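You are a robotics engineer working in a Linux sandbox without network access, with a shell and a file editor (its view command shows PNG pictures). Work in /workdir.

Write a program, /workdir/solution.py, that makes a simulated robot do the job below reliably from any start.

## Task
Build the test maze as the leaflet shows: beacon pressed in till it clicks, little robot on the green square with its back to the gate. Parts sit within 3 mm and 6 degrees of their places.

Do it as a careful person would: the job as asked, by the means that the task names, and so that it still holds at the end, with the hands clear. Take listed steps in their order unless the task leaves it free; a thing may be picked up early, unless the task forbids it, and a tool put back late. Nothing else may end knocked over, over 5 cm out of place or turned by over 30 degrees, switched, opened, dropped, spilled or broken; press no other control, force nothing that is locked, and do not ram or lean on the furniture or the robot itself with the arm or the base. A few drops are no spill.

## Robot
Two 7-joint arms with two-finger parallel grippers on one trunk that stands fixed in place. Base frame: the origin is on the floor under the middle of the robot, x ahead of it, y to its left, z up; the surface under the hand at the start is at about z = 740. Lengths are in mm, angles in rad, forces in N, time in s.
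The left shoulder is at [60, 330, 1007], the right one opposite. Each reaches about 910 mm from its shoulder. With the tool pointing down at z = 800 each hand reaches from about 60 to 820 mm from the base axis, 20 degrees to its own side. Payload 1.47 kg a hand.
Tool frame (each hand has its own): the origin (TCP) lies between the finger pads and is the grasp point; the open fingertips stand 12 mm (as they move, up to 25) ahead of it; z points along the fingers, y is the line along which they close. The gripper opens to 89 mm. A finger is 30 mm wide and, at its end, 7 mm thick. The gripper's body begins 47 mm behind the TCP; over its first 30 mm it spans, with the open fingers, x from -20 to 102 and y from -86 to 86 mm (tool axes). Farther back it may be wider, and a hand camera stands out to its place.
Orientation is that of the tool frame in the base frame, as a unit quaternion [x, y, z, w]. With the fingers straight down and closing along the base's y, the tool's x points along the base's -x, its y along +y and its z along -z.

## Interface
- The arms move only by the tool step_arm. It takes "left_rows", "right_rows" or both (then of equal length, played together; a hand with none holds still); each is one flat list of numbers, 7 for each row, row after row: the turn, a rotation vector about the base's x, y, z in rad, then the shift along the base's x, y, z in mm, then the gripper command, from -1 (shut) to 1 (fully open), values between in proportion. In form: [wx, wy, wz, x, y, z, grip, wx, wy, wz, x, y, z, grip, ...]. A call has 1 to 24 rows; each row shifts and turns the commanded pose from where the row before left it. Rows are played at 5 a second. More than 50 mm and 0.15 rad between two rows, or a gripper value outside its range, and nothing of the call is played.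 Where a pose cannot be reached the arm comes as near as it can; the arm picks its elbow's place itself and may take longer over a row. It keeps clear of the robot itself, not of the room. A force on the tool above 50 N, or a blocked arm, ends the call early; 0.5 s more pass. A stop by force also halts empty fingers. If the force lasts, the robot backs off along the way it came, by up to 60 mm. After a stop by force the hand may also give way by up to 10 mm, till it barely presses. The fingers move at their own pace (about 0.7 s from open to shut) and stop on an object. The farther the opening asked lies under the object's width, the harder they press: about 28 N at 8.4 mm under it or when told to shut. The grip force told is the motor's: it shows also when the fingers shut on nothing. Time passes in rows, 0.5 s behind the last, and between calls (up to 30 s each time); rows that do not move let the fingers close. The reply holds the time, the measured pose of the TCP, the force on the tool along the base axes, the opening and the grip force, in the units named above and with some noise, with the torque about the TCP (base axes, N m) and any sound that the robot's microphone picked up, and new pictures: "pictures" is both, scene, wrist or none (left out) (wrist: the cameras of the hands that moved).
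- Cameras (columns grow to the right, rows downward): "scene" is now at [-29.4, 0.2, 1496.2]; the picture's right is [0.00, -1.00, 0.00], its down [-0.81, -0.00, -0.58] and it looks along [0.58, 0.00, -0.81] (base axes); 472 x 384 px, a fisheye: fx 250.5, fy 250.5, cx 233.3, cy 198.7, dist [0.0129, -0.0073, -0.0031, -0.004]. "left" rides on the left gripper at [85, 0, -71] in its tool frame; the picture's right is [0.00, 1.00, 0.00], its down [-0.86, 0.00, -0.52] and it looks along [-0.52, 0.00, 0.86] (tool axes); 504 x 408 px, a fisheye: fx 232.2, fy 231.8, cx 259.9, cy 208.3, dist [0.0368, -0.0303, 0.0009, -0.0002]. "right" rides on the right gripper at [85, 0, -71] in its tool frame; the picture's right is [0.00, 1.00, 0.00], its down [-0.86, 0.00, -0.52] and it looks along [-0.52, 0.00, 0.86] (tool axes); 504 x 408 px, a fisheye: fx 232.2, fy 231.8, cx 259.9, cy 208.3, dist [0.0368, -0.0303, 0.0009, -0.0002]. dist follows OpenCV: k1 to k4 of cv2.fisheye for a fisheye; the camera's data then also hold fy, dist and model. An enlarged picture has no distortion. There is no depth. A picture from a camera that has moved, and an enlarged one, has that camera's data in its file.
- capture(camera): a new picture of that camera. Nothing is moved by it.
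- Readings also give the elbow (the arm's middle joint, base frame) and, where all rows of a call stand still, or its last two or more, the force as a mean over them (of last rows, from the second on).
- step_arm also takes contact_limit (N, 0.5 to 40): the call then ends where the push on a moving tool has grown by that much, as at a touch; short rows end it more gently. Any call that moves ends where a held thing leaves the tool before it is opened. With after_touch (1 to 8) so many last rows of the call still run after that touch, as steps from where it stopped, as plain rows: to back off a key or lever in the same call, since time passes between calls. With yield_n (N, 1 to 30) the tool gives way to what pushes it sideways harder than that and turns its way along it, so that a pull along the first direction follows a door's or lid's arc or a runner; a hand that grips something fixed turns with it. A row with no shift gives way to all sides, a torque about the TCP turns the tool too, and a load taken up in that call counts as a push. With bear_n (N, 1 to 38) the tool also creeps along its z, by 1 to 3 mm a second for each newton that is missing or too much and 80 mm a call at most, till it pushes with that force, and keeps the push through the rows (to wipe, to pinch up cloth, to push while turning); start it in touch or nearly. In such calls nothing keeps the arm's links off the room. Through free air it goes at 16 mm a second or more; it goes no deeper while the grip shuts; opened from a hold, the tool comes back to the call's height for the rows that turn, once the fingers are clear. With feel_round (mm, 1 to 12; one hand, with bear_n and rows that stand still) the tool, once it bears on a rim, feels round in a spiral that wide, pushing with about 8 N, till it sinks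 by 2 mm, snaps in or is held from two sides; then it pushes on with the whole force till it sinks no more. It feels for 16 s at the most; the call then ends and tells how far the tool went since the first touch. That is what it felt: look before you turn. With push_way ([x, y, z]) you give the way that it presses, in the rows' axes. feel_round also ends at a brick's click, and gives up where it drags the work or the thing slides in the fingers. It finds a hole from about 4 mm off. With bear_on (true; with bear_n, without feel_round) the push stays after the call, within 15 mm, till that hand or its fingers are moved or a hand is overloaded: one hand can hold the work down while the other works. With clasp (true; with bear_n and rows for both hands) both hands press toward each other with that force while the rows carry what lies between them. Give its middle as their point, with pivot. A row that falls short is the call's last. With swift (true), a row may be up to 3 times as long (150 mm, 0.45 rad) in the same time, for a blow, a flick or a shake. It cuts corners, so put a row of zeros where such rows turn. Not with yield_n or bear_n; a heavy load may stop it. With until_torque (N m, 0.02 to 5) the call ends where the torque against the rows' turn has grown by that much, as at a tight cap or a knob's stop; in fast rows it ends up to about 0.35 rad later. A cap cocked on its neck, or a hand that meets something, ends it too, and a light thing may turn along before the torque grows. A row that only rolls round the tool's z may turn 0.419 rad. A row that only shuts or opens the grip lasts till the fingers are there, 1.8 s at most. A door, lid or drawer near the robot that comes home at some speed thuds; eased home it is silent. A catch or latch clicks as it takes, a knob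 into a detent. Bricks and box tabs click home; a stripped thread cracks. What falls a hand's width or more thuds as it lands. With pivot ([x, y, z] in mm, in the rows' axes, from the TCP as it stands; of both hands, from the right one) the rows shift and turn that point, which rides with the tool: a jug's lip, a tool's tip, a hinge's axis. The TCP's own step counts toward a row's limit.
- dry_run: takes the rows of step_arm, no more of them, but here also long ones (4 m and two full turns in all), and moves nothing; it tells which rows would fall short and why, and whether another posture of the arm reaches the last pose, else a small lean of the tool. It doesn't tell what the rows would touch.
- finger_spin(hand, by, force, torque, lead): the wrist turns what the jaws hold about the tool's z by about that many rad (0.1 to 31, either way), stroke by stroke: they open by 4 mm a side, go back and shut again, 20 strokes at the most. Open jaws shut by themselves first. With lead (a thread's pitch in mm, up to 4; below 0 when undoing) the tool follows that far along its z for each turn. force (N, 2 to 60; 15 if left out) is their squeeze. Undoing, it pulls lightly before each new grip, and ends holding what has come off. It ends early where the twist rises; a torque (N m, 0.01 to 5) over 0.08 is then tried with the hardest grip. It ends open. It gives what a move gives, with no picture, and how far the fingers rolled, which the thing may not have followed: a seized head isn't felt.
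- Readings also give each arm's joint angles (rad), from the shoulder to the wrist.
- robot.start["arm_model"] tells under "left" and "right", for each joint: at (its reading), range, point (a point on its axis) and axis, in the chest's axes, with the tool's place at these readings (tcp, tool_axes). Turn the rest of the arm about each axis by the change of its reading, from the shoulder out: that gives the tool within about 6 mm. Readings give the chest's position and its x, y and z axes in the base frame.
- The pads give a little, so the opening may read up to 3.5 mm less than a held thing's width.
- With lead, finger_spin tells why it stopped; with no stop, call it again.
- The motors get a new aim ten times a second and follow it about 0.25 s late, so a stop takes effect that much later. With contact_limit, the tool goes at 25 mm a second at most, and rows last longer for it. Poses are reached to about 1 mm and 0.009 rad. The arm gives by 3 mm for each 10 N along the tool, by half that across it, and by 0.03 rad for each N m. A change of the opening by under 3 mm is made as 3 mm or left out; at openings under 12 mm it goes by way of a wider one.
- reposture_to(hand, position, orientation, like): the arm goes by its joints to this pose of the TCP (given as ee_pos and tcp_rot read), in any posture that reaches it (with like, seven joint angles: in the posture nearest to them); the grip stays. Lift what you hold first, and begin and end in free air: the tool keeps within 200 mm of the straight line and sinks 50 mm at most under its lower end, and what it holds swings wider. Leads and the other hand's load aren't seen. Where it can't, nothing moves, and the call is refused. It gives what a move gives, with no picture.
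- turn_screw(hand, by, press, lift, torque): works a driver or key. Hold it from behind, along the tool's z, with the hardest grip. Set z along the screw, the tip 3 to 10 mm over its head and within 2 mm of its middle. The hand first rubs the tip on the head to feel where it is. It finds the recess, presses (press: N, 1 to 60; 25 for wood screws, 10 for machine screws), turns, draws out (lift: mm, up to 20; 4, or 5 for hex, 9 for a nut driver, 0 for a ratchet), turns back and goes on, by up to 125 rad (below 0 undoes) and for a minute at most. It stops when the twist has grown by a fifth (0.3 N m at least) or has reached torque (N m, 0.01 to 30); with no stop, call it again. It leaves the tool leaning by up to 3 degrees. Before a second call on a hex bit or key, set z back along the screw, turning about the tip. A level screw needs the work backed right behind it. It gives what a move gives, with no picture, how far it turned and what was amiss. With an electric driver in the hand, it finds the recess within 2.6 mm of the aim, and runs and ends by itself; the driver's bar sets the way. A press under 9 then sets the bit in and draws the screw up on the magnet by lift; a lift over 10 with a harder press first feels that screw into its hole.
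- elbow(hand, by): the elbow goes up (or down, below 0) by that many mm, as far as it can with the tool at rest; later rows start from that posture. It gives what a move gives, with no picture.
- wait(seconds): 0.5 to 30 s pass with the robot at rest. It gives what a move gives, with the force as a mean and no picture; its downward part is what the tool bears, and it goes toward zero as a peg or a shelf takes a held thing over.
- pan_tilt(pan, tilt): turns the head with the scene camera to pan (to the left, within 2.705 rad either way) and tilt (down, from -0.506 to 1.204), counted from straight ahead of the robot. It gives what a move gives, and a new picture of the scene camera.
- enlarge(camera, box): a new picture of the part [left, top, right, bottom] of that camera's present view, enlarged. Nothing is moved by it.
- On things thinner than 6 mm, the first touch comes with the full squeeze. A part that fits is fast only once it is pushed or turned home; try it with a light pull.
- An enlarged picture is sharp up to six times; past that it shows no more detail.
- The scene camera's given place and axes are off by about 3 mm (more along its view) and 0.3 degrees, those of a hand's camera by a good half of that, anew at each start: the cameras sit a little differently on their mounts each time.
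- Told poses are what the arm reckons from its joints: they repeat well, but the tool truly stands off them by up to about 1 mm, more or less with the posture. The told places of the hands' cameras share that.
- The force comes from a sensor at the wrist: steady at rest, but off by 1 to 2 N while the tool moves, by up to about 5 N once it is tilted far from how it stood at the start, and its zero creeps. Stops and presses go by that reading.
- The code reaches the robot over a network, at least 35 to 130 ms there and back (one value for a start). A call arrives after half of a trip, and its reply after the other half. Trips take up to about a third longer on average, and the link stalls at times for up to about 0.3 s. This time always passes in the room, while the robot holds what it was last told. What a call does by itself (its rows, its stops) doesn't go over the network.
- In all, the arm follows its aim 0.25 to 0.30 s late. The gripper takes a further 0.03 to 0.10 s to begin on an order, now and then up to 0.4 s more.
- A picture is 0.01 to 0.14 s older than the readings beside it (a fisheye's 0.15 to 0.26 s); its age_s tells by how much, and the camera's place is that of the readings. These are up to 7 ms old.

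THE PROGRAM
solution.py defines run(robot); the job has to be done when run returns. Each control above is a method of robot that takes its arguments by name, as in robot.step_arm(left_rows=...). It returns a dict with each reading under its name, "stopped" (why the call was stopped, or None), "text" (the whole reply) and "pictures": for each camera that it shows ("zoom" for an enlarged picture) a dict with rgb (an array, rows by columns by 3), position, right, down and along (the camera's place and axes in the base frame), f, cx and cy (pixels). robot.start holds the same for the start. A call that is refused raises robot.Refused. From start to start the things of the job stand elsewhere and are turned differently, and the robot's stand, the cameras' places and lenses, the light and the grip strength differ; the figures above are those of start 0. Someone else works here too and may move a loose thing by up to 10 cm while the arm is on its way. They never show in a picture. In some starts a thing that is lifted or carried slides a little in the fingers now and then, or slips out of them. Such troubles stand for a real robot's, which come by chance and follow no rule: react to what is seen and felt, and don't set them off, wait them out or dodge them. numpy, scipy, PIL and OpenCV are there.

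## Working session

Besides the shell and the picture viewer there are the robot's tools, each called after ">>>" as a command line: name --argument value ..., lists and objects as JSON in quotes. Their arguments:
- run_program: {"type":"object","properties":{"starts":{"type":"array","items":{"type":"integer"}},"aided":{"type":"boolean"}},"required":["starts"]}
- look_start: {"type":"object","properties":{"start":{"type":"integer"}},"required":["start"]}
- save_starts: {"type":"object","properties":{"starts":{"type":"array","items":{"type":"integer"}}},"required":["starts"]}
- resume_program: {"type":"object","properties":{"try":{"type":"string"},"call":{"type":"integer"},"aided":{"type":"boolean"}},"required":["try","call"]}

Start 0 reads:
clock: 0.0
left_ee_pos: [447.2, 120.6, 997.9]
left_tcp_rot: [0.0, 1.0, 0.0, 0.0]
left_wrist_force: [0.0, 0.0, 0.0]
left_ft_torque: [0.0, 0.0, 0.0]
left_width: 88.8
left_grasp_force: 0.1
left_joint angles: [0.466, -0.117, 0.028, 2.08, 0.003, 1.178, -2.649]
left_elbow: [74.8, 321.0, 1304.1]
right_ee_pos: [415.5, -203.0, 1046.4]
right_tcp_rot: [0.0, 1.0, -0.001, 0.0]
right_wrist_force: [0.0, 0.0, 0.0]
right_ft_torque: [0.0, 0.0, 0.0]
right_width: 88.8
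right_grasp_force: 0.0
right_joint angles: [1.405, -0.567, -0.827, 2.138, -0.412, 1.424, -2.416]
right_elbow: [77.0, -462.1, 1272.9]
chest position: [-0.0, 0.1, 1007.0]
chest axes: [[1.0, -0.0002, 0.0], [0.0002, 1.0, 0.0], [0.0, 0.0, 1.0]]
head pan, tilt: [0.002, 0.951]
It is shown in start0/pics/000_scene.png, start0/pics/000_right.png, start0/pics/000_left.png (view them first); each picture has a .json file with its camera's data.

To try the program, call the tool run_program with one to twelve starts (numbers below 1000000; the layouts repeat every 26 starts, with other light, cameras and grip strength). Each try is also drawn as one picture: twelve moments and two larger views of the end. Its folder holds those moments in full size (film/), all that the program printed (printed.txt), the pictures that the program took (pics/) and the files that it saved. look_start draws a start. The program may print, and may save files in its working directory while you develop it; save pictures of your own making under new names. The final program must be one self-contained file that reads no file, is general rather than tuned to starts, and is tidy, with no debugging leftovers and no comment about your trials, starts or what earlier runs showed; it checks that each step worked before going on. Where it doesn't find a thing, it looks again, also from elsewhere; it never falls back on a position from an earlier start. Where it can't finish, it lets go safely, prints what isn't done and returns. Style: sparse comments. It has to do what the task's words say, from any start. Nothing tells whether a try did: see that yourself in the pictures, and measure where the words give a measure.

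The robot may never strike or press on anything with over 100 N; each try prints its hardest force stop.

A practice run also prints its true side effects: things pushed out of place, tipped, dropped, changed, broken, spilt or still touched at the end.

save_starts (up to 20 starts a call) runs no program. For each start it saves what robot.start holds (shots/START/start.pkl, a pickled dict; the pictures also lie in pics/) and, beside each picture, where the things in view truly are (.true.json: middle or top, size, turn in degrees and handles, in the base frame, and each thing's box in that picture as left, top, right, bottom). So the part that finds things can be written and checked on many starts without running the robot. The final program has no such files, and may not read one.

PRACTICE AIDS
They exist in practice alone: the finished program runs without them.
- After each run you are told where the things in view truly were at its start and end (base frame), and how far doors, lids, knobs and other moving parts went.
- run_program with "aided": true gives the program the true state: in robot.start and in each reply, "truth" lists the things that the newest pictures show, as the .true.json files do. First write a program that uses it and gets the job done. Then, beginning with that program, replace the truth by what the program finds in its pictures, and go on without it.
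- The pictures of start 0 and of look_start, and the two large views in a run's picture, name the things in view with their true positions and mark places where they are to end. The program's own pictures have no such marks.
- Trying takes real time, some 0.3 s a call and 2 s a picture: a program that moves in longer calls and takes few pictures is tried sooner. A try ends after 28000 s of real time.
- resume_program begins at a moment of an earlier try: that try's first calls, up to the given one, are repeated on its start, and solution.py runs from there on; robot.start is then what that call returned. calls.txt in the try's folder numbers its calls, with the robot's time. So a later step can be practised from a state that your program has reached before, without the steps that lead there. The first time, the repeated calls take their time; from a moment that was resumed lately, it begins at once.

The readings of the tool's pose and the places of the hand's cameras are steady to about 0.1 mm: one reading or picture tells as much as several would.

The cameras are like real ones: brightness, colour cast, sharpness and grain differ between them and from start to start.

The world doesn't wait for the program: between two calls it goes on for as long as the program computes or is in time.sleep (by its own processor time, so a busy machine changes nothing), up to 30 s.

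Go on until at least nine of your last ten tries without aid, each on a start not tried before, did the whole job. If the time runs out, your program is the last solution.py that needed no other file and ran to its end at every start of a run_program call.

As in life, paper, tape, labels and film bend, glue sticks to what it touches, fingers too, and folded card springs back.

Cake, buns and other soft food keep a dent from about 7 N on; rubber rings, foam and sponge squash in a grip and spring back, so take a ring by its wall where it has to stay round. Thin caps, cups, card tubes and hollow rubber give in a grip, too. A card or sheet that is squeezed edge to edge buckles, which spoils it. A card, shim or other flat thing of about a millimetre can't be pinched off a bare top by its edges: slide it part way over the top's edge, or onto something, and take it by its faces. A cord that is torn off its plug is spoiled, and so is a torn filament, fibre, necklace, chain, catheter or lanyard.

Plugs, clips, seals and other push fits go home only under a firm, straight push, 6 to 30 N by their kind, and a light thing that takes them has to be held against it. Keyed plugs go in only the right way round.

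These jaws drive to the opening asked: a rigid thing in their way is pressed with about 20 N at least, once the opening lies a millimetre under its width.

```bash
cd /workdir; ls -laR . | head -50; for f in start0/pics/*.json; do echo $f; cat $f; echo; done; nproc; free -g; python3 -c "import cv2, scipy, numpy, sys; print(cv2.__version__, scipy.__version__, numpy.__version__, sys.version)"
```

```text
.:
total 16
drwxr-xr-x  4 agent agent 4096 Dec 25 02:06 .
drwxr-xr-x 22 root  root  4096 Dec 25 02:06 ..
drwxr-xr-x  2 agent agent 4096 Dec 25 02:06 pics
drwxr-xr-x  3 agent agent 4096 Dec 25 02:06 start0

./pics:
total 8
drwxr-xr-x 2 agent agent 4096 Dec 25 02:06 .
drwxr-xr-x 4 agent agent 4096 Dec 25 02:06 ..

./start0:
total 12
drwxr-xr-x 3 agent agent 4096 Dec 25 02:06 .
drwxr-xr-x 4 agent agent 4096 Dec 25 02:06 ..
drwxr-xr-x 2 agent agent 4096 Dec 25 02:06 pics

./start0/pics:
total 836
drwxr-xr-x 2 agent agent   4096 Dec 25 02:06 .
drwxr-xr-x 3 agent agent   4096 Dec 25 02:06 ..
-rw-r--r-- 1 agent agent    269 Jan  1  1970 000_left.json
-rw-r--r-- 1 agent agent 308092 Jan  1  1970 000_left.png
-rw-r--r-- 1 agent agent    272 Jan  1  1970 000_right.json
-rw-r--r-- 1 agent agent 244841 Jan  1  1970 000_right.png
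-rw-r--r-- 1 agent agent    266 Jan  1  1970 000_scene.json
-rw-r--r-- 1 agent agent 278107 Jan  1  1970 000_scene.png
start0/pics/000_left.json
{"position": [361.9, 122.7, 1068.3], "right": [0.0007, 1.0, 0.0007], "down": [0.8557, -0.0009, 0.5176], "along": [0.5176, 0.0003, -0.8557], "f": 232.2, "cx": 259.9, "cy": 208.3, "fy": 231.8, "dist": [0.0368, -0.0303, 0.0009, -0.0002], "model": "fisheye", "age_s": 0.21}
start0/pics/000_right.json
{"position": [331.5, -202.5, 1115.9], "right": [-0.0004, 1.0, -0.0014], "down": [0.8552, 0.0011, 0.5183], "along": [0.5183, -0.001, -0.8552], "f": 232.2, "cx": 259.9, "cy": 208.3, "fy": 231.8, "dist": [0.0368, -0.0303, 0.0009, -0.0002], "model": "fisheye", "age_s": 0.167}
start0/pics/000_scene.json
{"position": [-29.4, 0.2, 1496.2], "right": [0.0022, -1.0, 0.0], "down": [-0.814, -0.0018, -0.5808], "along": [0.5808, 0.0013, -0.814], "f": 250.5, "cx": 233.3, "cy": 198.7, "fy": 250.5, "dist": [0.0129, -0.0073, -0.0031, -0.004], "model": "fisheye", "age_s": 0.233}
2
               total        used        free      shared  buff/cache   available
Mem:               3           0           3           0           0           3
Swap:              0           0           0
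4.12.0 1.16.1 2.3.5 3.13.15 (main, Aug  5 2026, 12:25:43) [GCC 15.3.0]
```

View /workdir/start0/pics/000_scene.png

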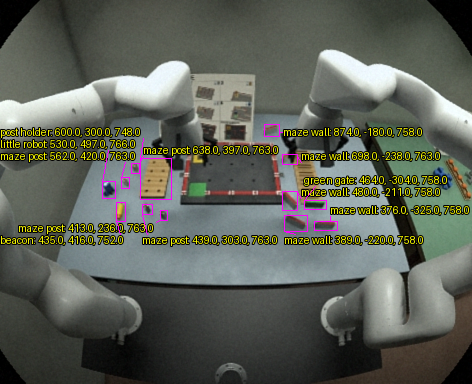

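View /workdir/start0/pics/000_left.png

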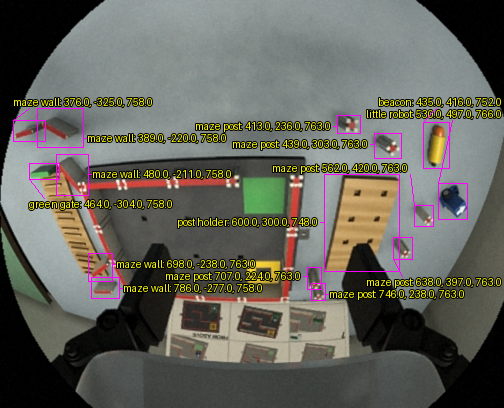

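View /workdir/start0/pics/000_right.png

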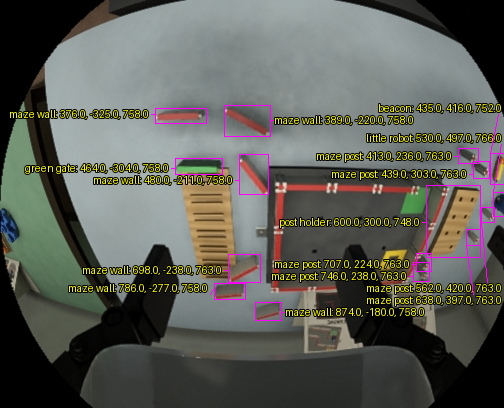

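>>> save_starts --starts '[0,1,2,3,4,5,6,7,8,9,10,11,12]'

```text
shots/0: start.pkl, pics/000_scene.true.json, pics/000_right.true.json, pics/000_left.true.json
shots/1: start.pkl, pics/000_scene.true.json, pics/000_right.true.json, pics/000_left.true.json
shots/2: start.pkl, pics/000_scene.true.json, pics/000_right.true.json, pics/000_left.true.json
shots/3: start.pkl, pics/000_scene.true.json, pics/000_right.true.json, pics/000_left.true.json
shots/4: start.pkl, pics/000_scene.true.json, pics/000_right.true.json, pics/000_left.true.json
shots/5: start.pkl, pics/000_scene.true.json, pics/000_right.true.json, pics/000_left.true.json
shots/6: start.pkl, pics/000_scene.true.json, pics/000_right.true.json, pics/000_left.true.json
shots/7: start.pkl, pics/000_scene.true.json, pics/000_right.true.json, pics/000_left.true.json
shots/8: start.pkl, pics/000_scene.true.json, pics/000_right.true.json, pics/000_left.true.json
shots/9: start.pkl, pics/000_scene.true.json, pics/000_right.true.json, pics/000_left.true.json
shots/10: start.pkl, pics/000_scene.true.json, pics/000_right.true.json, pics/000_left.true.json
shots/11: start.pkl, pics/000_scene.true.json, pics/000_right.true.json, pics/000_left.true.json
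shots/12: start.pkl, pics/000_scene.true.json, pics/000_right.true.json, pics/000_left.true.json
```

>>> look_start --start 1

```text
clock: 0.0
left_ee_pos: [378.0, 102.2, 1100.6]
left_tcp_rot: [0.0, 1.0, 0.0, 0.001]
left_wrist_force: [0.0, 0.0, 0.0]
left_ft_torque: [0.0, 0.0, 0.0]
left_width: 88.9
left_grasp_force: 0.1
left_joint angles: [0.885, -0.298, -0.22, 1.955, -0.065, 1.477, -2.459]
left_elbow: [45.0, 366.1, 1302.2]
right_ee_pos: [417.5, -199.6, 1012.0]
right_tcp_rot: [0.0, 1.0, -0.001, 0.0]
right_wrist_force: [0.0, 0.0, 0.0]
right_ft_torque: [0.0, 0.0, 0.0]
right_width: 88.9
right_grasp_force: 0.1
right_joint angles: [1.4, -0.546, -0.862, 2.22, -0.421, 1.321, -2.416]
right_elbow: [78.0, -458.0, 1275.0]
chest position: [0.1, 0.0, 1006.9]
chest axes: [[1.0, -0.0002, 0.0], [0.0002, 1.0, 0.0], [0.0, 0.0, 1.0]]
head pan, tilt: [0.079, 0.866]
pictures: runs/002_start1/pics/000_scene.png, runs/002_start1/pics/000_right.png, runs/002_start1/pics/000_left.png
```

```bash
cd /workdir; ls -R shots/0 runs; python3 -c "
import json
for c in ['scene','left','right']:
    d=json.load(open(f'shots/0/pics/000_{c}.true.json'))
    print(c, type(d))
    if isinstance(d,dict):
        for k,v in d.items():
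            if isinstance(v,list):
                print(k)
                for t in v: print('  ',t)
            else: print(k,v)
    else:
        for t in d: print('  ',t)
import pickle
s=pickle.load(open('shots/0/start.pkl','rb'))
for k,v in s.items():
    if k=='pictures':
        for c,p in v.items(): print(c,{a:(b if a!='rgb' else b.shape) for a,b in p.items()})
    else: print(k,v)
"
```

```text
runs:
002_start1

runs/002_start1:
pics

runs/002_start1/pics:
000_left.json
000_left.png
000_right.json
000_right.png
000_scene.json
000_scene.png

shots/0:
pics
start.pkl

shots/0/pics:
000_left.json
000_left.png
000_left.true.json
000_right.json
000_right.png
000_right.true.json
000_scene.json
000_scene.png
000_scene.true.json
scene <class 'dict'>
time_s 0.0
things
   {'name': 'maze post', 'centre': [413.0, 236.0, 763.0], 'size': [16.0, 16.0, 46.0], 'yaw': 91.0, 'tilt': 0, 'foot_top_z': [740.0, 786.0], 'box': [160, 210, 167, 220]}
   {'name': 'maze post', 'centre': [562.0, 420.0, 763.0], 'size': [16.0, 16.0, 46.0], 'yaw': -31.0, 'tilt': 0, 'foot_top_z': [740.0, 786.0], 'box': [121, 177, 129, 188]}
   {'name': 'maze post', 'centre': [638.0, 397.0, 763.0], 'size': [16.0, 16.0, 46.0], 'yaw': -11.0, 'tilt': 0, 'foot_top_z': [740.0, 786.0], 'box': [131, 163, 139, 173]}
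   {'name': 'maze post', 'centre': [707.0, 224.0, 763.0], 'size': [16.0, 16.0, 46.0], 'yaw': 160.0, 'tilt': 0, 'foot_top_z': [740.0, 786.0]}
   {'name': 'maze post', 'centre': [746.0, 238.0, 763.0], 'size': [16.0, 16.0, 46.0], 'yaw': -23.0, 'tilt': 0, 'foot_top_z': [740.0, 786.0]}
   {'name': 'maze post', 'centre': [439.0, 303.0, 763.0], 'size': [16.0, 16.0, 46.0], 'yaw': 137.0, 'tilt': 0, 'foot_top_z': [740.0, 786.0], 'box': [142, 204, 152, 214]}
   {'name': 'maze wall', 'centre': [389.0, -220.0, 758.0], 'size': [74.0, 10.0, 36.0], 'yaw': 60.0, 'tilt': 0, 'foot_top_z': [740.0, 776.0], 'box': [284, 215, 307, 231]}
   {'name': 'maze wall', 'centre': [698.0, -238.0, 763.0], 'size': [74.0, 10.0, 36.0], 'yaw': -59.0, 'tilt': 10, 'foot_top_z': [739.0, 787.0], 'box': [282, 154, 297, 164]}
   {'name': 'maze wall', 'centre': [874.0, -180.0, 758.0], 'size': [74.0, 10.0, 36.0], 'yaw': 118.0, 'tilt': 0, 'foot_top_z': [740.0, 776.0], 'box': [264, 124, 279, 136]}
   {'name': 'maze wall', 'centre': [480.0, -211.0, 758.0], 'size': [74.0, 10.0, 36.0], 'yaw': 35.0, 'tilt': 0, 'foot_top_z': [740.0, 776.0], 'box': [282, 191, 297, 210]}
   {'name': 'maze wall', 'centre': [376.0, -325.0, 758.0], 'size': [74.0, 10.0, 36.0], 'yaw': 87.0, 'tilt': 0, 'foot_top_z': [740.0, 776.0], 'box': [314, 221, 337, 230]}
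   {'name': 'maze wall', 'centre': [786.0, -277.0, 758.0], 'size': [74.0, 10.0, 36.0], 'yaw': -78.0, 'tilt': 0, 'foot_top_z': [740.0, 776.0]}
   {'name': 'green gate', 'centre': [464.0, -304.0, 758.0], 'size': [74.0, 10.0, 36.0], 'yaw': -93.0, 'tilt': 0, 'foot_top_z': [740.0, 776.0], 'box': [304, 200, 326, 209]}
   {'name': 'little robot', 'centre': [530.0, 497.0, 766.0], 'size': [45.0, 51.0, 52.0], 'yaw': 47.0, 'tilt': 0, 'foot_top_z': [740.0, 792.0], 'box': [102, 181, 115, 198]}
   {'name': 'beacon', 'centre': [435.0, 416.0, 752.0], 'size': [24.0, 24.0, 72.0], 'yaw': -176.0, 'tilt': 90, 'foot_top_z': [740.0, 764.0], 'box': [116, 202, 125, 221]}
   {'name': 'post holder', 'centre': [600.0, 300.0, 748.0], 'size': [100.0, 200.0, 16.0], 'yaw': -90.0, 'tilt': 0, 'foot_top_z': [740.0, 756.0], 'box': [140, 158, 171, 199]}
left <class 'dict'>
time_s 0.0
things
   {'name': 'maze post', 'centre': [413.0, 236.0, 763.0], 'size': [16.0, 16.0, 46.0], 'yaw': 91.0, 'tilt': 0, 'foot_top_z': [740.0, 786.0], 'box': [337, 115, 360, 133]}
   {'name': 'maze post', 'centre': [562.0, 420.0, 763.0], 'size': [16.0, 16.0, 46.0], 'yaw': -31.0, 'tilt': 0, 'foot_top_z': [740.0, 786.0], 'box': [414, 205, 433, 226]}
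   {'name': 'maze post', 'centre': [638.0, 397.0, 763.0], 'size': [16.0, 16.0, 46.0], 'yaw': -11.0, 'tilt': 0, 'foot_top_z': [740.0, 786.0], 'box': [393, 237, 412, 259]}
   {'name': 'maze post', 'centre': [707.0, 224.0, 763.0], 'size': [16.0, 16.0, 46.0], 'yaw': 160.0, 'tilt': 0, 'foot_top_z': [740.0, 786.0], 'box': [307, 267, 321, 289]}
   {'name': 'maze post', 'centre': [746.0, 238.0, 763.0], 'size': [16.0, 16.0, 46.0], 'yaw': -23.0, 'tilt': 0, 'foot_top_z': [740.0, 786.0], 'box': [311, 283, 325, 300]}
   {'name': 'maze post', 'centre': [439.0, 303.0, 763.0], 'size': [16.0, 16.0, 46.0], 'yaw': 137.0, 'tilt': 0, 'foot_top_z': [740.0, 786.0], 'box': [374, 133, 401, 158]}
   {'name': 'maze wall', 'centre': [389.0, -220.0, 758.0], 'size': [74.0, 10.0, 36.0], 'yaw': 60.0, 'tilt': 0, 'foot_top_z': [740.0, 776.0], 'box': [37, 108, 83, 147]}
   {'name': 'maze wall', 'centre': [698.0, -238.0, 763.0], 'size': [74.0, 10.0, 36.0], 'yaw': -59.0, 'tilt': 10, 'foot_top_z': [739.0, 787.0], 'box': [88, 253, 112, 281]}
   {'name': 'maze wall', 'centre': [874.0, -180.0, 758.0], 'size': [74.0, 10.0, 36.0], 'yaw': 118.0, 'tilt': 0, 'foot_top_z': [740.0, 776.0]}
   {'name': 'maze wall', 'centre': [480.0, -211.0, 758.0], 'size': [74.0, 10.0, 36.0], 'yaw': 35.0, 'tilt': 0, 'foot_top_z': [740.0, 776.0], 'box': [56, 154, 88, 195]}
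   {'name': 'maze wall', 'centre': [376.0, -325.0, 758.0], 'size': [74.0, 10.0, 36.0], 'yaw': 87.0, 'tilt': 0, 'foot_top_z': [740.0, 776.0], 'box': [13, 120, 45, 141]}
   {'name': 'maze wall', 'centre': [786.0, -277.0, 758.0], 'size': [74.0, 10.0, 36.0], 'yaw': -78.0, 'tilt': 0, 'foot_top_z': [740.0, 776.0], 'box': [91, 277, 119, 298]}
   {'name': 'green gate', 'centre': [464.0, -304.0, 758.0], 'size': [74.0, 10.0, 36.0], 'yaw': -93.0, 'tilt': 0, 'foot_top_z': [740.0, 776.0], 'box': [29, 163, 59, 179]}
   {'name': 'little robot', 'centre': [530.0, 497.0, 766.0], 'size': [45.0, 51.0, 52.0], 'yaw': 47.0, 'tilt': 0, 'foot_top_z': [740.0, 792.0], 'box': [438, 183, 467, 219]}
   {'name': 'beacon', 'centre': [435.0, 416.0, 752.0], 'size': [24.0, 24.0, 72.0], 'yaw': -176.0, 'tilt': 90, 'foot_top_z': [740.0, 764.0], 'box': [423, 122, 449, 168]}
   {'name': 'post holder', 'centre': [600.0, 300.0, 748.0], 'size': [100.0, 200.0, 16.0], 'yaw': -90.0, 'tilt': 0, 'foot_top_z': [740.0, 756.0], 'box': [324, 174, 399, 271]}
right <class 'dict'>
time_s 0.0
things
   {'name': 'maze post', 'centre': [413.0, 236.0, 763.0], 'size': [16.0, 16.0, 46.0], 'yaw': 91.0, 'tilt': 0, 'foot_top_z': [740.0, 786.0], 'box': [458, 148, 478, 163]}
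   {'name': 'maze post', 'centre': [562.0, 420.0, 763.0], 'size': [16.0, 16.0, 46.0], 'yaw': -31.0, 'tilt': 0, 'foot_top_z': [740.0, 786.0], 'box': [481, 207, 494, 222]}
   {'name': 'maze post', 'centre': [638.0, 397.0, 763.0], 'size': [16.0, 16.0, 46.0], 'yaw': -11.0, 'tilt': 0, 'foot_top_z': [740.0, 786.0], 'box': [466, 229, 480, 245]}
   {'name': 'maze post', 'centre': [707.0, 224.0, 763.0], 'size': [16.0, 16.0, 46.0], 'yaw': 160.0, 'tilt': 0, 'foot_top_z': [740.0, 786.0], 'box': [416, 253, 431, 271]}
   {'name': 'maze post', 'centre': [746.0, 238.0, 763.0], 'size': [16.0, 16.0, 46.0], 'yaw': -23.0, 'tilt': 0, 'foot_top_z': [740.0, 786.0], 'box': [413, 262, 429, 281]}
   {'name': 'maze post', 'centre': [439.0, 303.0, 763.0], 'size': [16.0, 16.0, 46.0], 'yaw': 137.0, 'tilt': 0, 'foot_top_z': [740.0, 786.0], 'box': [473, 161, 489, 178]}
   {'name': 'maze wall', 'centre': [389.0, -220.0, 758.0], 'size': [74.0, 10.0, 36.0], 'yaw': 60.0, 'tilt': 0, 'foot_top_z': [740.0, 776.0], 'box': [224, 105, 270, 136]}
   {'name': 'maze wall', 'centre': [698.0, -238.0, 763.0], 'size': [74.0, 10.0, 36.0], 'yaw': -59.0, 'tilt': 10, 'foot_top_z': [739.0, 787.0], 'box': [228, 254, 260, 282]}
   {'name': 'maze wall', 'centre': [874.0, -180.0, 758.0], 'size': [74.0, 10.0, 36.0], 'yaw': 118.0, 'tilt': 0, 'foot_top_z': [740.0, 776.0], 'box': [255, 302, 281, 320]}
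   {'name': 'maze wall', 'centre': [480.0, -211.0, 758.0], 'size': [74.0, 10.0, 36.0], 'yaw': 35.0, 'tilt': 0, 'foot_top_z': [740.0, 776.0], 'box': [239, 154, 268, 194]}
   {'name': 'maze wall', 'centre': [376.0, -325.0, 758.0], 'size': [74.0, 10.0, 36.0], 'yaw': 87.0, 'tilt': 0, 'foot_top_z': [740.0, 776.0], 'box': [155, 108, 206, 123]}
   {'name': 'maze wall', 'centre': [786.0, -277.0, 758.0], 'size': [74.0, 10.0, 36.0], 'yaw': -78.0, 'tilt': 0, 'foot_top_z': [740.0, 776.0], 'box': [214, 283, 245, 299]}
   {'name': 'green gate', 'centre': [464.0, -304.0, 758.0], 'size': [74.0, 10.0, 36.0], 'yaw': -93.0, 'tilt': 0, 'foot_top_z': [740.0, 776.0], 'box': [175, 158, 222, 174]}
   {'name': 'little robot', 'centre': [530.0, 497.0, 766.0], 'size': [45.0, 51.0, 52.0], 'yaw': 47.0, 'tilt': 0, 'foot_top_z': [740.0, 792.0], 'box': [493, 192, 510, 216]}
   {'name': 'beacon', 'centre': [435.0, 416.0, 752.0], 'size': [24.0, 24.0, 72.0], 'yaw': -176.0, 'tilt': 90, 'foot_top_z': [740.0, 764.0], 'box': [490, 153, 506, 184]}
   {'name': 'post holder', 'centre': [600.0, 300.0, 748.0], 'size': [100.0, 200.0, 16.0], 'yaw': -90.0, 'tilt': 0, 'foot_top_z': [740.0, 756.0], 'box': [426, 185, 480, 257]}
stopped None
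text clock: 0.0
left_ee_pos: [447.2, 120.6, 997.9]
left_tcp_rot: [0.0, 1.0, 0.0, 0.0]
left_wrist_force: [0.0, 0.0, 0.0]
left_ft_torque: [0.0, 0.0, 0.0]
left_width: 88.8
left_grasp_force: 0.1
left_joint angles: [0.466, -0.117, 0.028, 2.08, 0.003, 1.178, -2.649]
left_elbow: [74.8, 321.0, 1304.1]
right_ee_pos: [415.5, -203.0, 1046.4]
right_tcp_rot: [0.0, 1.0, -0.001, 0.0]
right_wrist_force: [0.0, 0.0, 0.0]
right_ft_torque: [0.0, 0.0, 0.0]
right_width: 88.8
right_grasp_force: 0.0
right_joint angles: [1.405, -0.567, -0.827, 2.138, -0.412, 1.424, -2.416]
right_elbow: [77.0, -462.1, 1272.9]
chest position: [-0.0, 0.1, 1007.0]
chest axes: [[1.0, -0.0002, 0.0], [0.0002, 1.0, 0.0], [0.0, 0.0, 1.0]]
head pan, tilt: [0.002, 0.951]
clock 0.0
left_ee_pos [447.2, 120.6, 997.9]
left_tcp_rot [0.0, 1.0, 0.0, 0.0]
left_wrist_force [0.0, 0.0, 0.0]
left_ft_torque [0.0, 0.0, 0.0]
left_width 88.8
left_grasp_force 0.1
left_joint angles [0.466, -0.117, 0.028, 2.08, 0.003, 1.178, -2.649]
left_elbow [74.8, 321.0, 1304.1]
right_ee_pos [415.5, -203.0, 1046.4]
right_tcp_rot [0.0, 1.0, -0.001, 0.0]
right_wrist_force [0.0, 0.0, 0.0]
right_ft_torque [0.0, 0.0, 0.0]
right_width 88.8
right_grasp_force 0.0
right_joint angles [1.405, -0.567, -0.827, 2.138, -0.412, 1.424, -2.416]
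right_elbow [77.0, -462.1, 1272.9]
chest position [-0.0, 0.1, 1007.0]
chest axes [[1.0, -0.0002, 0.0], [0.0002, 1.0, 0.0], [0.0, 0.0, 1.0]]
head pan, tilt [0.002, 0.951]
scene {'position': array([-2.9400e+01,  2.0000e-01,  1.4962e+03]), 'right': array([ 0.0022, -1.    ,  0.    ]), 'down': array([-0.814 , -0.0018, -0.5808]), 'along': array([ 0.5808,  0.0013, -0.814 ]), 'f': 250.5, 'cx': 233.3, 'cy': 198.7, 'fy': 250.5, 'dist': array([ 0.0129, -0.0073, -0.0031, -0.004 ]), 'model': 'fisheye', 'age_s': 0.233, 'rgb': (384, 472, 3)}
right {'position': array([ 331.5, -202.5, 1115.9]), 'right': array([-4.0e-04,  1.0e+00, -1.4e-03]), 'down': array([0.8552, 0.0011, 0.5183]), 'along': array([ 0.5183, -0.001 , -0.8552]), 'f': 232.2, 'cx': 259.9, 'cy': 208.3, 'fy': 231.8, 'dist': array([ 0.0368, -0.0303,  0.0009, -0.0002]), 'model': 'fisheye', 'age_s': 0.167, 'rgb': (408, 504, 3)}
left {'position': array([ 361.9,  122.7, 1068.3]), 'right': array([7.e-04, 1.e+00, 7.e-04]), 'down': array([ 0.8557, -0.0009,  0.5176]), 'along': array([ 5.176e-01,  3.000e-04, -8.557e-01]), 'f': 232.2, 'cx': 259.9, 'cy': 208.3, 'fy': 231.8, 'dist': array([ 0.0368, -0.0303,  0.0009, -0.0002]), 'model': 'fisheye', 'age_s': 0.21, 'rgb': (408, 504, 3)}
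arm_model {'left': {'at': [0.466, -0.11694, 0.02827, 2.08008, 0.00332, 1.17897, -2.64854], 'range': [[-3.05433, 3.05433], [-2.02458, 2.05949], [-3.05433, 3.05433], [-0.05236, 3.15905], [-3.05433, 3.05433], [-1.65806, 3.10669], [-3.05433, 3.05433]], 'point': [[60.0, 330.0, 0.0], [60.0, 330.0, 0.0], [29.4, 345.4, 291.0], [75.3, 320.6, 297.1], [380.1, 156.7, 237.8], [380.1, 156.7, 237.8], [447.1, 120.8, 140.7]], 'axis': [[0.0, 0.0, -1.0], [0.4494, 0.8933, 0.0], [0.1043, -0.0525, -0.9932], [0.4742, 0.8804, 0.0033], [-0.8141, 0.4371, 0.3824], [0.4731, 0.881, 0.0003], [0.0003, -0.0005, 1.0]], 'slides': [False, False, False, False, False, False, False], 'tcp': [447.0, 120.8, -9.1], 'tool_axes': [[-1.0, -0.0001, 0.0003], [-0.0001, 1.0, 0.0005], [-0.0003, 0.0005, -1.0]]}, 'right': {'at': [1.40447, -0.56671, -0.82659, 2.13785, -0.41242, 1.42471, -2.41571], 'range': [[-3.05433, 3.05433], [-2.02458, 2.05949], [-3.05433, 3.05433], [-0.05236, 3.15905], [-3.05433, 3.05433], [-1.65806, 3.10669], [-3.05433, 3.05433]], 'point': [[60.0, -330.0, 0.0], [60.0, -330.0, 0.0], [34.0, -485.1, 247.2], [77.0, -461.9, 266.3], [358.6, -253.1, 286.4], [358.6, -253.1, 286.4], [415.5, -202.8, 189.3]], 'axis': [[0.0, 0.0, 1.0], [-0.9862, 0.1655, 0.0], [-0.0889, -0.5295, 0.8437], [-0.5653, 0.7242, 0.395], [0.7395, 0.6571, -0.1465], [-0.6644, 0.7474, -0.0016], [0.0004, -0.0018, -1.0]], 'slides': [False, False, False, False, False, False, False], 'tcp': [415.5, -203.1, 39.5], 'tool_axes': [[-1.0, -0.0009, -0.0004], [-0.0009, 1.0, -0.0018], [0.0004, -0.0018, -1.0]]}}
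```

View /workdir/runs/002_start1/pics/000_scene.png

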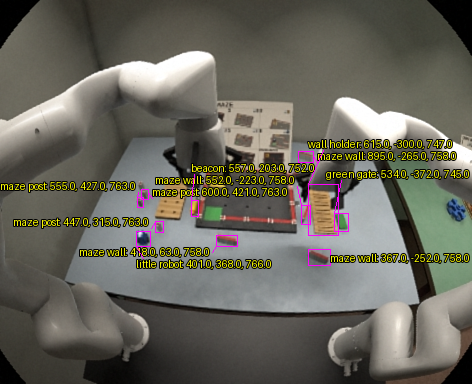

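```bash
cd /workdir; cat > solution.py <<'EOF'
import numpy as np, cv2
from scipy.spatial.transform import Rotation as Rot

def run(robot):
    s = robot.start
    def mv(d):
        n = int(np.ceil(max(np.linalg.norm(v) for v in d.values())/45))
        kw = {}
        for h, v in d.items():
            kw[h+'_rows'] = ([0,0,0]+list(np.array(v)/n)+[1])*n
        return robot.step_arm(**kw)
    r = mv({'left': np.array([350,480,1100])-s['left_ee_pos'], 'right': np.array([350,-480,1100])-s['right_ee_pos']})
    print(r['text'])
    r = robot.pan_tilt(pan=0, tilt=0.75)
    print(r['text'])
    r = robot.enlarge(camera='scene', box=[170,110,300,220])
    print(r['text'], {k:v for k,v in r['pictures']['zoom'].items() if k!='rgb'}, r['pictures']['zoom']['rgb'].shape)
    r = robot.enlarge(camera='scene', box=[170,190,300,290])
    r = robot.enlarge(camera='scene', box=[70,170,200,300])
    r = robot.enlarge(camera='scene', box=[270,170,400,300])
    r = mv({'left': np.array([650,50,1000])-[350,480,1100]})
    r = robot.capture(camera='left')
    r = robot.enlarge(camera='left', box=[160,200,360,350])
    print(r['text'], {k:v for k,v in r['pictures']['zoom'].items() if k!='rgb'}, r['pictures']['zoom']['rgb'].shape)
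EOF
python3 - <<'EOF'
import json,glob
for s in range(13):
    seen={}
    for c in ['scene','left','right']:
        for t in json.load(open(f'/workdir/shots/{s}/pics/000_{c}.true.json'))['things']:
            seen[(t['name'],tuple(t['centre']))]=t
    print('--',s)
    for k,t in sorted(seen.items()):
        print('  ',t['name'],t['centre'],t['yaw'],t['tilt'], {a:b for a,b in t.items() if a not in('name','centre','yaw','tilt','size','box','foot_top_z')})
EOF
```

```text
-- 0
   beacon [435.0, 416.0, 752.0] -176.0 90 {}
   green gate [464.0, -304.0, 758.0] -93.0 0 {}
   little robot [530.0, 497.0, 766.0] 47.0 0 {}
   maze post [413.0, 236.0, 763.0] 91.0 0 {}
   maze post [439.0, 303.0, 763.0] 137.0 0 {}
   maze post [562.0, 420.0, 763.0] -31.0 0 {}
   maze post [638.0, 397.0, 763.0] -11.0 0 {}
   maze post [707.0, 224.0, 763.0] 160.0 0 {}
   maze post [746.0, 238.0, 763.0] -23.0 0 {}
   maze wall [376.0, -325.0, 758.0] 87.0 0 {}
   maze wall [389.0, -220.0, 758.0] 60.0 0 {}
   maze wall [480.0, -211.0, 758.0] 35.0 0 {}
   maze wall [698.0, -238.0, 763.0] -59.0 10 {}
   maze wall [786.0, -277.0, 758.0] -78.0 0 {}
   maze wall [874.0, -180.0, 758.0] 118.0 0 {}
   post holder [600.0, 300.0, 748.0] -90.0 0 {}
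-- 1
   beacon [557.0, 203.0, 752.0] 88.0 90 {}
   green gate [534.0, -372.0, 745.0] -175.0 90 {}
   little robot [401.0, 368.0, 766.0] -82.0 0 {}
   maze post [447.0, 315.0, 763.0] -40.0 0 {}
   maze post [555.0, 427.0, 763.0] 101.0 0 {}
   maze post [600.0, 421.0, 763.0] 86.0 0 {}
   maze post [642.0, 451.0, 763.0] 90.0 0 {}
   maze post [675.0, 217.0, 763.0] 169.0 0 {}
   maze post [748.0, 246.0, 763.0] 142.0 0 {}
   maze wall [367.0, -252.0, 758.0] -115.0 0 {}
   maze wall [418.0, 63.0, 758.0] -100.0 0 {}
   maze wall [552.0, -223.0, 758.0] 159.0 0 {}
   maze wall [721.0, -432.0, 758.0] 73.0 0 {}
   maze wall [748.0, -223.0, 762.0] 74.0 7 {}
   maze wall [895.0, -265.0, 758.0] -113.0 0 {}
   wall holder [615.0, -300.0, 747.0] -90.0 0 {}
-- 2
   beacon [762.0, 351.0, 752.0] 24.0 90 {}
   green gate [711.0, -221.0, 758.0] -8.0 0 {}
   little robot [338.0, 115.0, 766.0] 171.0 0 {}
   maze post [396.0, 38.0, 763.0] -135.0 0 {}
   maze post [502.0, 425.0, 763.0] 134.0 0 {}
   maze post [547.0, 422.0, 763.0] 140.0 0 {}
   maze post [589.0, 395.0, 763.0] 64.0 0 {}
   maze post [608.0, 214.0, 763.0] -92.0 0 {}
   maze post [655.0, 450.0, 763.0] -129.0 0 {}
   maze wall [368.0, -129.0, 758.0] 113.0 0 {}
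   maze wall [439.0, -296.0, 745.0] -62.0 90 {}
   maze wall [488.0, -227.0, 758.0] 1.0 0 {}
   maze wall [536.0, -439.0, 758.0] -132.0 0 {}
   maze wall [632.0, -384.0, 758.0] 170.0 0 {}
   maze wall [868.0, -225.0, 758.0] 136.0 0 {}
   post holder [600.0, 300.0, 748.0] -90.0 0 {}
-- 3
   beacon [500.0, 109.0, 752.0] 73.0 90 {}
   green gate [413.0, -53.0, 758.0] -124.0 0 {}
   little robot [422.0, 149.0, 766.0] 167.0 0 {}
   maze post [469.0, 328.0, 763.0] 43.0 0 {}
   maze post [545.0, 497.0, 763.0] 54.0 0 {}
   maze post [585.0, 247.0, 763.0] -76.0 0 {}
   maze post [623.0, 264.0, 763.0] 31.0 0 {}
   maze post [691.0, 444.0, 763.0] -9.0 0 {}
   maze post [738.0, 437.0, 763.0] -45.0 0 {}
   maze wall [416.0, -232.0, 758.0] -91.0 0 {}
   maze wall [519.0, -380.0, 758.0] 51.0 0 {}
   maze wall [584.0, -154.0, 758.0] 4.0 0 {}
   maze wall [637.0, -313.0, 763.0] -138.0 11 {}
   maze wall [817.0, -212.0, 764.0] 5.0 11 {}
   maze wall [893.0, -223.0, 758.0] -63.0 0 {}
   wall holder [665.0, -250.0, 747.0] -90.0 0 {}
-- 4
   green gate [366.0, -343.0, 758.0] 143.0 0 {}
   little robot [658.0, 444.0, 766.0] 144.0 0 {}
   maze post [316.0, 286.0, 763.0] -76.0 0 {}
   maze post [452.0, 195.0, 763.0] 55.0 0 {}
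   maze post [581.0, 174.0, 748.0] -129.0 90 {}
   maze post [698.0, 172.0, 763.0] 147.0 0 {}
   maze post [778.0, 123.0, 763.0] -138.0 0 {}
   maze post [788.0, -30.0, 763.0] 47.0 0 {}
   maze wall [442.0, -84.0, 758.0] -45.0 0 {}
   maze wall [445.0, -269.0, 758.0] 60.0 0 {}
   maze wall [540.0, -283.0, 763.0] -56.0 9 {}
   maze wall [550.0, -449.0, 758.0] -136.0 0 {}
   maze wall [611.0, -459.0, 758.0] 84.0 0 {}
   maze wall [722.0, -271.0, 758.0] -166.0 0 {}
   post holder [600.0, 250.0, 748.0] -90.0 0 {}
   wall holder [615.0, -350.0, 747.0] -90.0 0 {}
-- 5
   beacon [420.0, 149.0, 752.0] 71.0 90 {}
   green gate [610.0, -366.0, 763.0] 78.0 9 {}
   little robot [567.0, 479.0, 766.0] 18.0 0 {}
   maze post [397.0, 54.0, 763.0] 81.0 0 {}
   maze post [460.0, 404.0, 763.0] -139.0 0 {}
   maze post [696.0, 392.0, 763.0] 35.0 0 {}
   maze post [765.0, 254.0, 763.0] 154.0 0 {}
   maze post [771.0, 152.0, 763.0] 75.0 0 {}
   maze post [776.0, -65.0, 763.0] 81.0 0 {}
   maze wall [386.0, -121.0, 758.0] 13.0 0 {}
   maze wall [447.0, -300.0, 762.0] -35.0 8 {}
   maze wall [520.0, -251.0, 765.0] 80.0 14 {}
   maze wall [529.0, -410.0, 758.0] -117.0 0 {}
   maze wall [678.0, -214.0, 758.0] -168.0 0 {}
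   maze wall [793.0, -310.0, 745.0] 63.0 90 {}
   post holder [600.0, 300.0, 748.0] -90.0 0 {}
-- 6
   beacon [397.0, 303.0, 752.0] -28.0 90 {}
   green gate [416.0, -160.0, 758.0] 0.0 0 {}
   little robot [700.0, 568.0, 766.0] -45.0 0 {}
   maze post [477.0, 379.0, 763.0] -88.0 0 {}
   maze post [527.0, 502.0, 763.0] 78.0 0 {}
   maze post [561.0, 311.0, 748.0] -16.0 90 {}
   maze post [569.0, 530.0, 763.0] 99.0 0 {}
   maze post [717.0, 298.0, 763.0] 80.0 0 {}
   maze post [729.0, 344.0, 763.0] -134.0 0 {}
   maze wall [358.0, 29.0, 758.0] -20.0 0 {}
   maze wall [537.0, -134.0, 758.0] 1.0 0 {}
   maze wall [611.0, -316.0, 758.0] -32.0 0 {}
   maze wall [724.0, -320.0, 758.0] -17.0 0 {}
   maze wall [797.0, -265.0, 758.0] -114.0 0 {}
   maze wall [853.0, -232.0, 758.0] 85.0 0 {}
   post holder [600.0, 400.0, 748.0] -90.0 0 {}
-- 7
   beacon [377.0, 257.0, 752.0] 92.0 90 {}
   green gate [616.0, -175.0, 765.0] -83.0 2 {}
   little robot [790.0, 406.0, 766.0] 173.0 0 {}
   maze post [553.0, 448.0, 763.0] 9.0 0 {}
   maze post [640.0, 457.0, 763.0] 139.0 0 {}
   maze post [701.0, 268.0, 763.0] -66.0 0 {}
   maze post [702.0, 546.0, 763.0] -108.0 0 {}
   maze post [740.0, 467.0, 763.0] -23.0 0 {}
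   maze post [781.0, -52.0, 763.0] 88.0 0 {}
   maze wall [396.0, -124.0, 758.0] -45.0 0 {}
   maze wall [414.0, 65.0, 758.0] 26.0 0 {}
   maze wall [470.0, -317.0, 745.0] 170.0 90 {}
   maze wall [568.0, -380.0, 758.0] -70.0 0 {}
   maze wall [835.0, -159.0, 758.0] -95.0 0 {}
   maze wall [898.0, -238.0, 758.0] -114.0 0 {}
   post holder [600.0, 350.0, 748.0] -90.0 0 {}
-- 8
   beacon [658.0, 0.0, 781.0] 60.0 0 {}
   green gate [374.0, -352.0, 758.0] 143.0 0 {}
   little robot [354.0, 144.0, 766.0] 17.0 0 {}
   maze post [407.0, -20.0, 763.0] 45.0 0 {}
   maze post [427.0, 175.0, 763.0] -16.0 0 {}
   maze post [428.0, 356.0, 763.0] -85.0 0 {}
   maze post [510.0, 513.0, 763.0] -2.0 0 {}
   maze post [577.0, 467.0, 763.0] 73.0 0 {}
   maze post [622.0, 217.0, 763.0] 28.0 0 {}
   maze wall [351.0, -146.0, 758.0] 17.0 0 {}
   maze wall [527.0, -403.0, 758.0] 4.0 0 {}
   maze wall [534.0, -370.0, 745.0] -170.0 90 {}
   maze wall [672.0, -438.0, 758.0] 90.0 0 {}
   maze wall [780.0, -168.0, 758.0] 109.0 0 {}
   maze wall [811.0, -281.0, 758.0] -1.0 0 {}
   post holder [600.0, 300.0, 748.0] -90.0 0 {}
-- 9
   beacon [578.0, 151.0, 752.0] -102.0 89 {}
   green gate [440.0, -351.0, 758.0] 112.0 0 {}
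   little robot [389.0, 252.0, 766.0] 176.0 0 {}
   maze post [376.0, 324.0, 763.0] 68.0 0 {}
   maze post [396.0, 21.0, 763.0] -17.0 0 {}
   maze post [407.0, 170.0, 763.0] 24.0 0 {}
   maze post [471.0, 317.0, 763.0] 159.0 0 {}
   maze post [532.0, 347.0, 763.0] 18.0 0 {}
   maze post [769.0, 302.0, 763.0] -112.0 0 {}
   maze wall [336.0, -390.0, 758.0] 155.0 0 {}
   maze wall [414.0, -199.0, 758.0] -79.0 0 {}
   maze wall [527.0, -429.0, 758.0] -137.0 0 {}
   maze wall [647.0, -457.0, 758.0] -17.0 0 {}
   maze wall [770.0, -254.0, 758.0] -173.0 0 {}
   maze wall [885.0, -303.0, 758.0] -112.0 0 {}
   post holder [600.0, 250.0, 748.0] -90.0 0 {}
-- 10
   beacon [780.0, 160.0, 752.0] -94.0 90 {}
   green gate [400.0, -80.0, 758.0] -91.0 0 {}
   little robot [654.0, 491.0, 766.0] -14.0 0 {}
   maze post [419.0, 102.0, 763.0] 51.0 0 {}
   maze post [463.0, 442.0, 763.0] 0.0 0 {}
   maze post [532.0, 430.0, 763.0] -30.0 0 {}
   maze post [602.0, 392.0, 763.0] 58.0 0 {}
   maze post [623.0, 206.0, 766.0] 52.0 0 {}
   maze post [736.0, 245.0, 763.0] 23.0 0 {}
   maze wall [394.0, -329.0, 758.0] 91.0 0 {}
   maze wall [394.0, -180.0, 758.0] 140.0 0 {}
   maze wall [543.0, -217.0, 758.0] 17.0 0 {}
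   maze wall [713.0, -408.0, 758.0] -163.0 0 {}
   maze wall [717.0, -210.0, 758.0] 6.0 0 {}
   maze wall [753.0, -335.0, 766.0] -176.0 0 {}
   post holder [600.0, 300.0, 748.0] -90.0 0 {}
-- 11
   beacon [439.0, 233.0, 752.0] -171.0 90 {}
   green gate [506.0, -320.0, 745.0] 32.0 90 {}
   little robot [375.0, -21.0, 766.0] 71.0 0 {}
   maze post [443.0, 81.0, 763.0] 128.0 0 {}
   maze post [462.0, 189.0, 763.0] 153.0 0 {}
   maze post [569.0, 329.0, 763.0] 27.0 0 {}
   maze post [759.0, 115.0, 763.0] 65.0 0 {}
   maze post [795.0, 196.0, 763.0] 173.0 0 {}
   maze post [802.0, 150.0, 763.0] -149.0 0 {}
   maze wall [374.0, -202.0, 758.0] -99.0 0 {}
   maze wall [411.0, -451.0, 758.0] 6.0 0 {}
   maze wall [589.0, -325.0, 758.0] -23.0 0 {}
   maze wall [642.0, -531.0, 758.0] 120.0 0 {}
   maze wall [691.0, -315.0, 758.0] -139.0 0 {}
   maze wall [876.0, -440.0, 758.0] -118.0 0 {}
   post holder [600.0, 200.0, 748.0] -90.0 0 {}
-- 12
   beacon [644.0, 275.0, 752.0] 61.0 90 {}
   green gate [338.0, -28.0, 758.0] -153.0 0 {}
   little robot [326.0, 179.0, 766.0] -53.0 0 {}
   maze post [335.0, 367.0, 763.0] 141.0 0 {}
   maze post [345.0, 85.0, 763.0] 29.0 0 {}
   maze post [435.0, -25.0, 763.0] 92.0 0 {}
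   maze post [533.0, 557.0, 763.0] 26.0 0 {}
   maze post [550.0, 448.0, 763.0] -61.0 0 {}
   maze post [778.0, 445.0, 763.0] 125.0 0 {}
   maze wall [443.0, -253.0, 762.0] 22.0 7 {}
   maze wall [469.0, -319.0, 758.0] 179.0 0 {}
   maze wall [484.0, -157.0, 758.0] 157.0 0 {}
   maze wall [593.0, -183.0, 745.0] 174.0 90 {}
   maze wall [631.0, -347.0, 758.0] 73.0 0 {}
   maze wall [696.0, -161.0, 758.0] 35.0 0 {}
   wall holder [615.0, -250.0, 747.0] -90.0 0 {}
```

>>> run_program --starts '[0]'

```text
start 0: the program ran to its end; ended at 8 s after 9 calls; force stops 0; side effects: none; picture: runs/003_start0/film.png
truly, at the start (base frame, mm): maze post middle [413.0, 236.0, 763.0], turned 91.0 degrees; maze post middle [562.0, 420.0, 763.0], turned -31.0 degrees; maze post middle [638.0, 397.0, 763.0], turned -11.0 degrees; maze post middle [707.0, 224.0, 763.0], turned 160.0 degrees; maze post middle [746.0, 238.0, 763.0], turned -23.0 degrees; maze post middle [439.0, 303.0, 763.0], turned 137.0 degrees; maze wall middle [389.0, -220.0, 758.0], turned 60.0 degrees; maze wall middle [698.0, -238.0, 763.0], turned -59.0 degrees; maze wall middle [874.0, -180.0, 758.0], turned 118.0 degrees; maze wall middle [480.0, -211.0, 758.0], turned 35.0 degrees; maze wall middle [376.0, -325.0, 758.0], turned 87.0 degrees; maze wall middle [786.0, -277.0, 758.0], turned -78.0 degrees; green gate middle [464.0, -304.0, 758.0], turned -93.0 degrees; little robot middle [530.0, 497.0, 766.0], turned 47.0 degrees; beacon middle [435.0, 416.0, 752.0], turned -176.0 degrees; post holder middle [600.0, 300.0, 748.0], turned -90.0 degrees
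truly, at the end (base frame, mm): maze post middle [413.0, 236.0, 763.0], turned 91.0 degrees; maze post middle [562.0, 420.0, 763.0], turned -31.0 degrees; maze post middle [638.0, 397.0, 763.0], turned -11.0 degrees; maze post middle [707.0, 224.0, 763.0], turned 160.0 degrees; maze post middle [746.0, 238.0, 763.0], turned -23.0 degrees; maze post middle [439.0, 303.0, 763.0], turned 137.0 degrees; maze wall middle [389.0, -220.0, 758.0], turned 60.0 degrees; maze wall middle [698.0, -238.0, 763.0], turned -59.0 degrees; maze wall middle [874.0, -180.0, 758.0], turned 118.0 degrees; maze wall middle [480.0, -211.0, 758.0], turned 35.0 degrees; maze wall middle [376.0, -325.0, 758.0], turned 87.0 degrees; maze wall middle [786.0, -277.0, 758.0], turned -78.0 degrees; green gate middle [464.0, -304.0, 758.0], turned -93.0 degrees; little robot middle [530.0, 497.0, 766.0], turned 47.0 degrees; beacon middle [435.0, 416.0, 752.0], turned -176.0 degrees; maze leaflet middle [904.0, 114.0, 873.0], turned -93.0 degrees
clock: 3.2
left_ee_pos: [349.9, 478.9, 1100.1]
left_tcp_rot: [0.0, 1.0, 0.0, 0.0]
left_wrist_force: [-0.4, 0.4, -0.2]
left_ft_torque: [-0.06, -0.06, 0.0]
left_width: 88.8
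left_grasp_force: 0.0
left_joint angles: [0.695, -0.808, -0.723, 2.098, -0.503, 1.693, -3.061]
left_elbow: [-58.9, 475.1, 1238.1]
right_ee_pos: [349.6, -480.5, 1100.6]
right_tcp_rot: [0.0, 1.0, -0.001, 0.0]
right_wrist_force: [0.1, 0.1, 0.2]
right_ft_torque: [-0.01, 0.01, 0.0]
right_width: 88.8
right_grasp_force: 0.0
right_joint angles: [1.009, -1.035, -0.782, 2.063, -0.689, 1.873, -2.843]
right_elbow: [-33.0, -547.0, 1188.0]
left joints allow a turn about the tool's z of: [0.873, -6.283]
right joints allow a turn about the tool's z of: [6.283, -0.873]
chest position: [-0.0, 0.1, 1007.0]
chest axes: [[1.0, 0.0, 0.0], [0.0, 1.0, 0.0], [0.0, 0.0, 1.0]]
head pan, tilt: [0.002, 0.951]
clock: 4.5
left_ee_pos: [350.0, 478.9, 1100.0]
left_tcp_rot: [0.0, 1.0, 0.0, 0.0]
left_wrist_force: [-0.3, 0.4, -0.1]
left_ft_torque: [-0.06, -0.05, 0.01]
left_width: 88.8
left_grasp_force: 0.1
left_joint angles: [0.695, -0.808, -0.723, 2.098, -0.503, 1.693, -3.061]
left_elbow: [-58.9, 475.1, 1238.1]
right_ee_pos: [349.6, -480.5, 1100.6]
right_tcp_rot: [0.0, 1.0, -0.001, 0.0]
right_wrist_force: [0.1, 0.0, 0.2]
right_ft_torque: [0.01, 0.01, 0.0]
right_width: 88.8
right_grasp_force: 0.1
right_joint angles: [1.009, -1.035, -0.782, 2.063, -0.689, 1.873, -2.843]
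right_elbow: [-33.0, -547.0, 1188.0]
chest position: [-0.0, 0.1, 1007.0]
chest axes: [[1.0, 0.0, 0.0], [0.0, 1.0, 0.0], [0.0, 0.0, 1.0]]
head pan, tilt: [-0.002, 0.75]
3.41 times; it has an f, cx and cy of its own {'position': array([-1.9100e+01, -1.0000e-01,  1.5119e+03]), 'right': array([-0.0016, -1.    ,  0.    ]), 'down': array([-0.682 ,  0.0011, -0.7313]), 'along': array([ 0.7313, -0.0012, -0.682 ]), 'f': 853.0, 'cx': 229.4, 'cy': 359.9, 'age_s': 0.227} (472, 472, 3)
2.07 times; it has an f, cx and cy of its own {'position': array([ 565.7,   50.7, 1070.5]), 'right': array([4.0e-04, 1.0e+00, 2.7e-03]), 'down': array([ 0.8564, -0.0018,  0.5161]), 'along': array([ 0.5162,  0.0021, -0.8564]), 'f': 479.5, 'cx': 251.6, 'cy': 82.1, 'age_s': 0.22} (504, 504, 3)
```

```bash
cd /workdir; ls -R runs/003_start0; cat runs/003_start0/calls.txt
```

```text
runs/003_start0:
calls.txt
film
film.png
pics
printed.txt
solution.py

runs/003_start0/film:
00_0s.png
01_0s.png
02_0s.png
03_4s.png
04_4s.png
05_4s.png
06_4s.png
07_4s.png
08_4s.png
09_8s.png
10_8s.png
11_8s.png

runs/003_start0/pics:
000_left.json
000_left.png
000_right.json
000_right.png
000_scene.json
000_scene.png
002_scene.json
002_scene.png
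003_zoom.json
003_zoom.png
004_zoom.json
004_zoom.png
005_zoom.json
005_zoom.png
006_zoom.json
006_zoom.png
008_left.json
008_left.png
009_zoom.json
009_zoom.png
1 3.2 s step_arm
2 4.5 s pan_tilt
3 4.6 s enlarge
4 4.7 s enlarge
5 4.8 s enlarge
6 4.9 s enlarge
7 7.9 s step_arm
8 8.0 s capture
9 8.1 s enlarge
```

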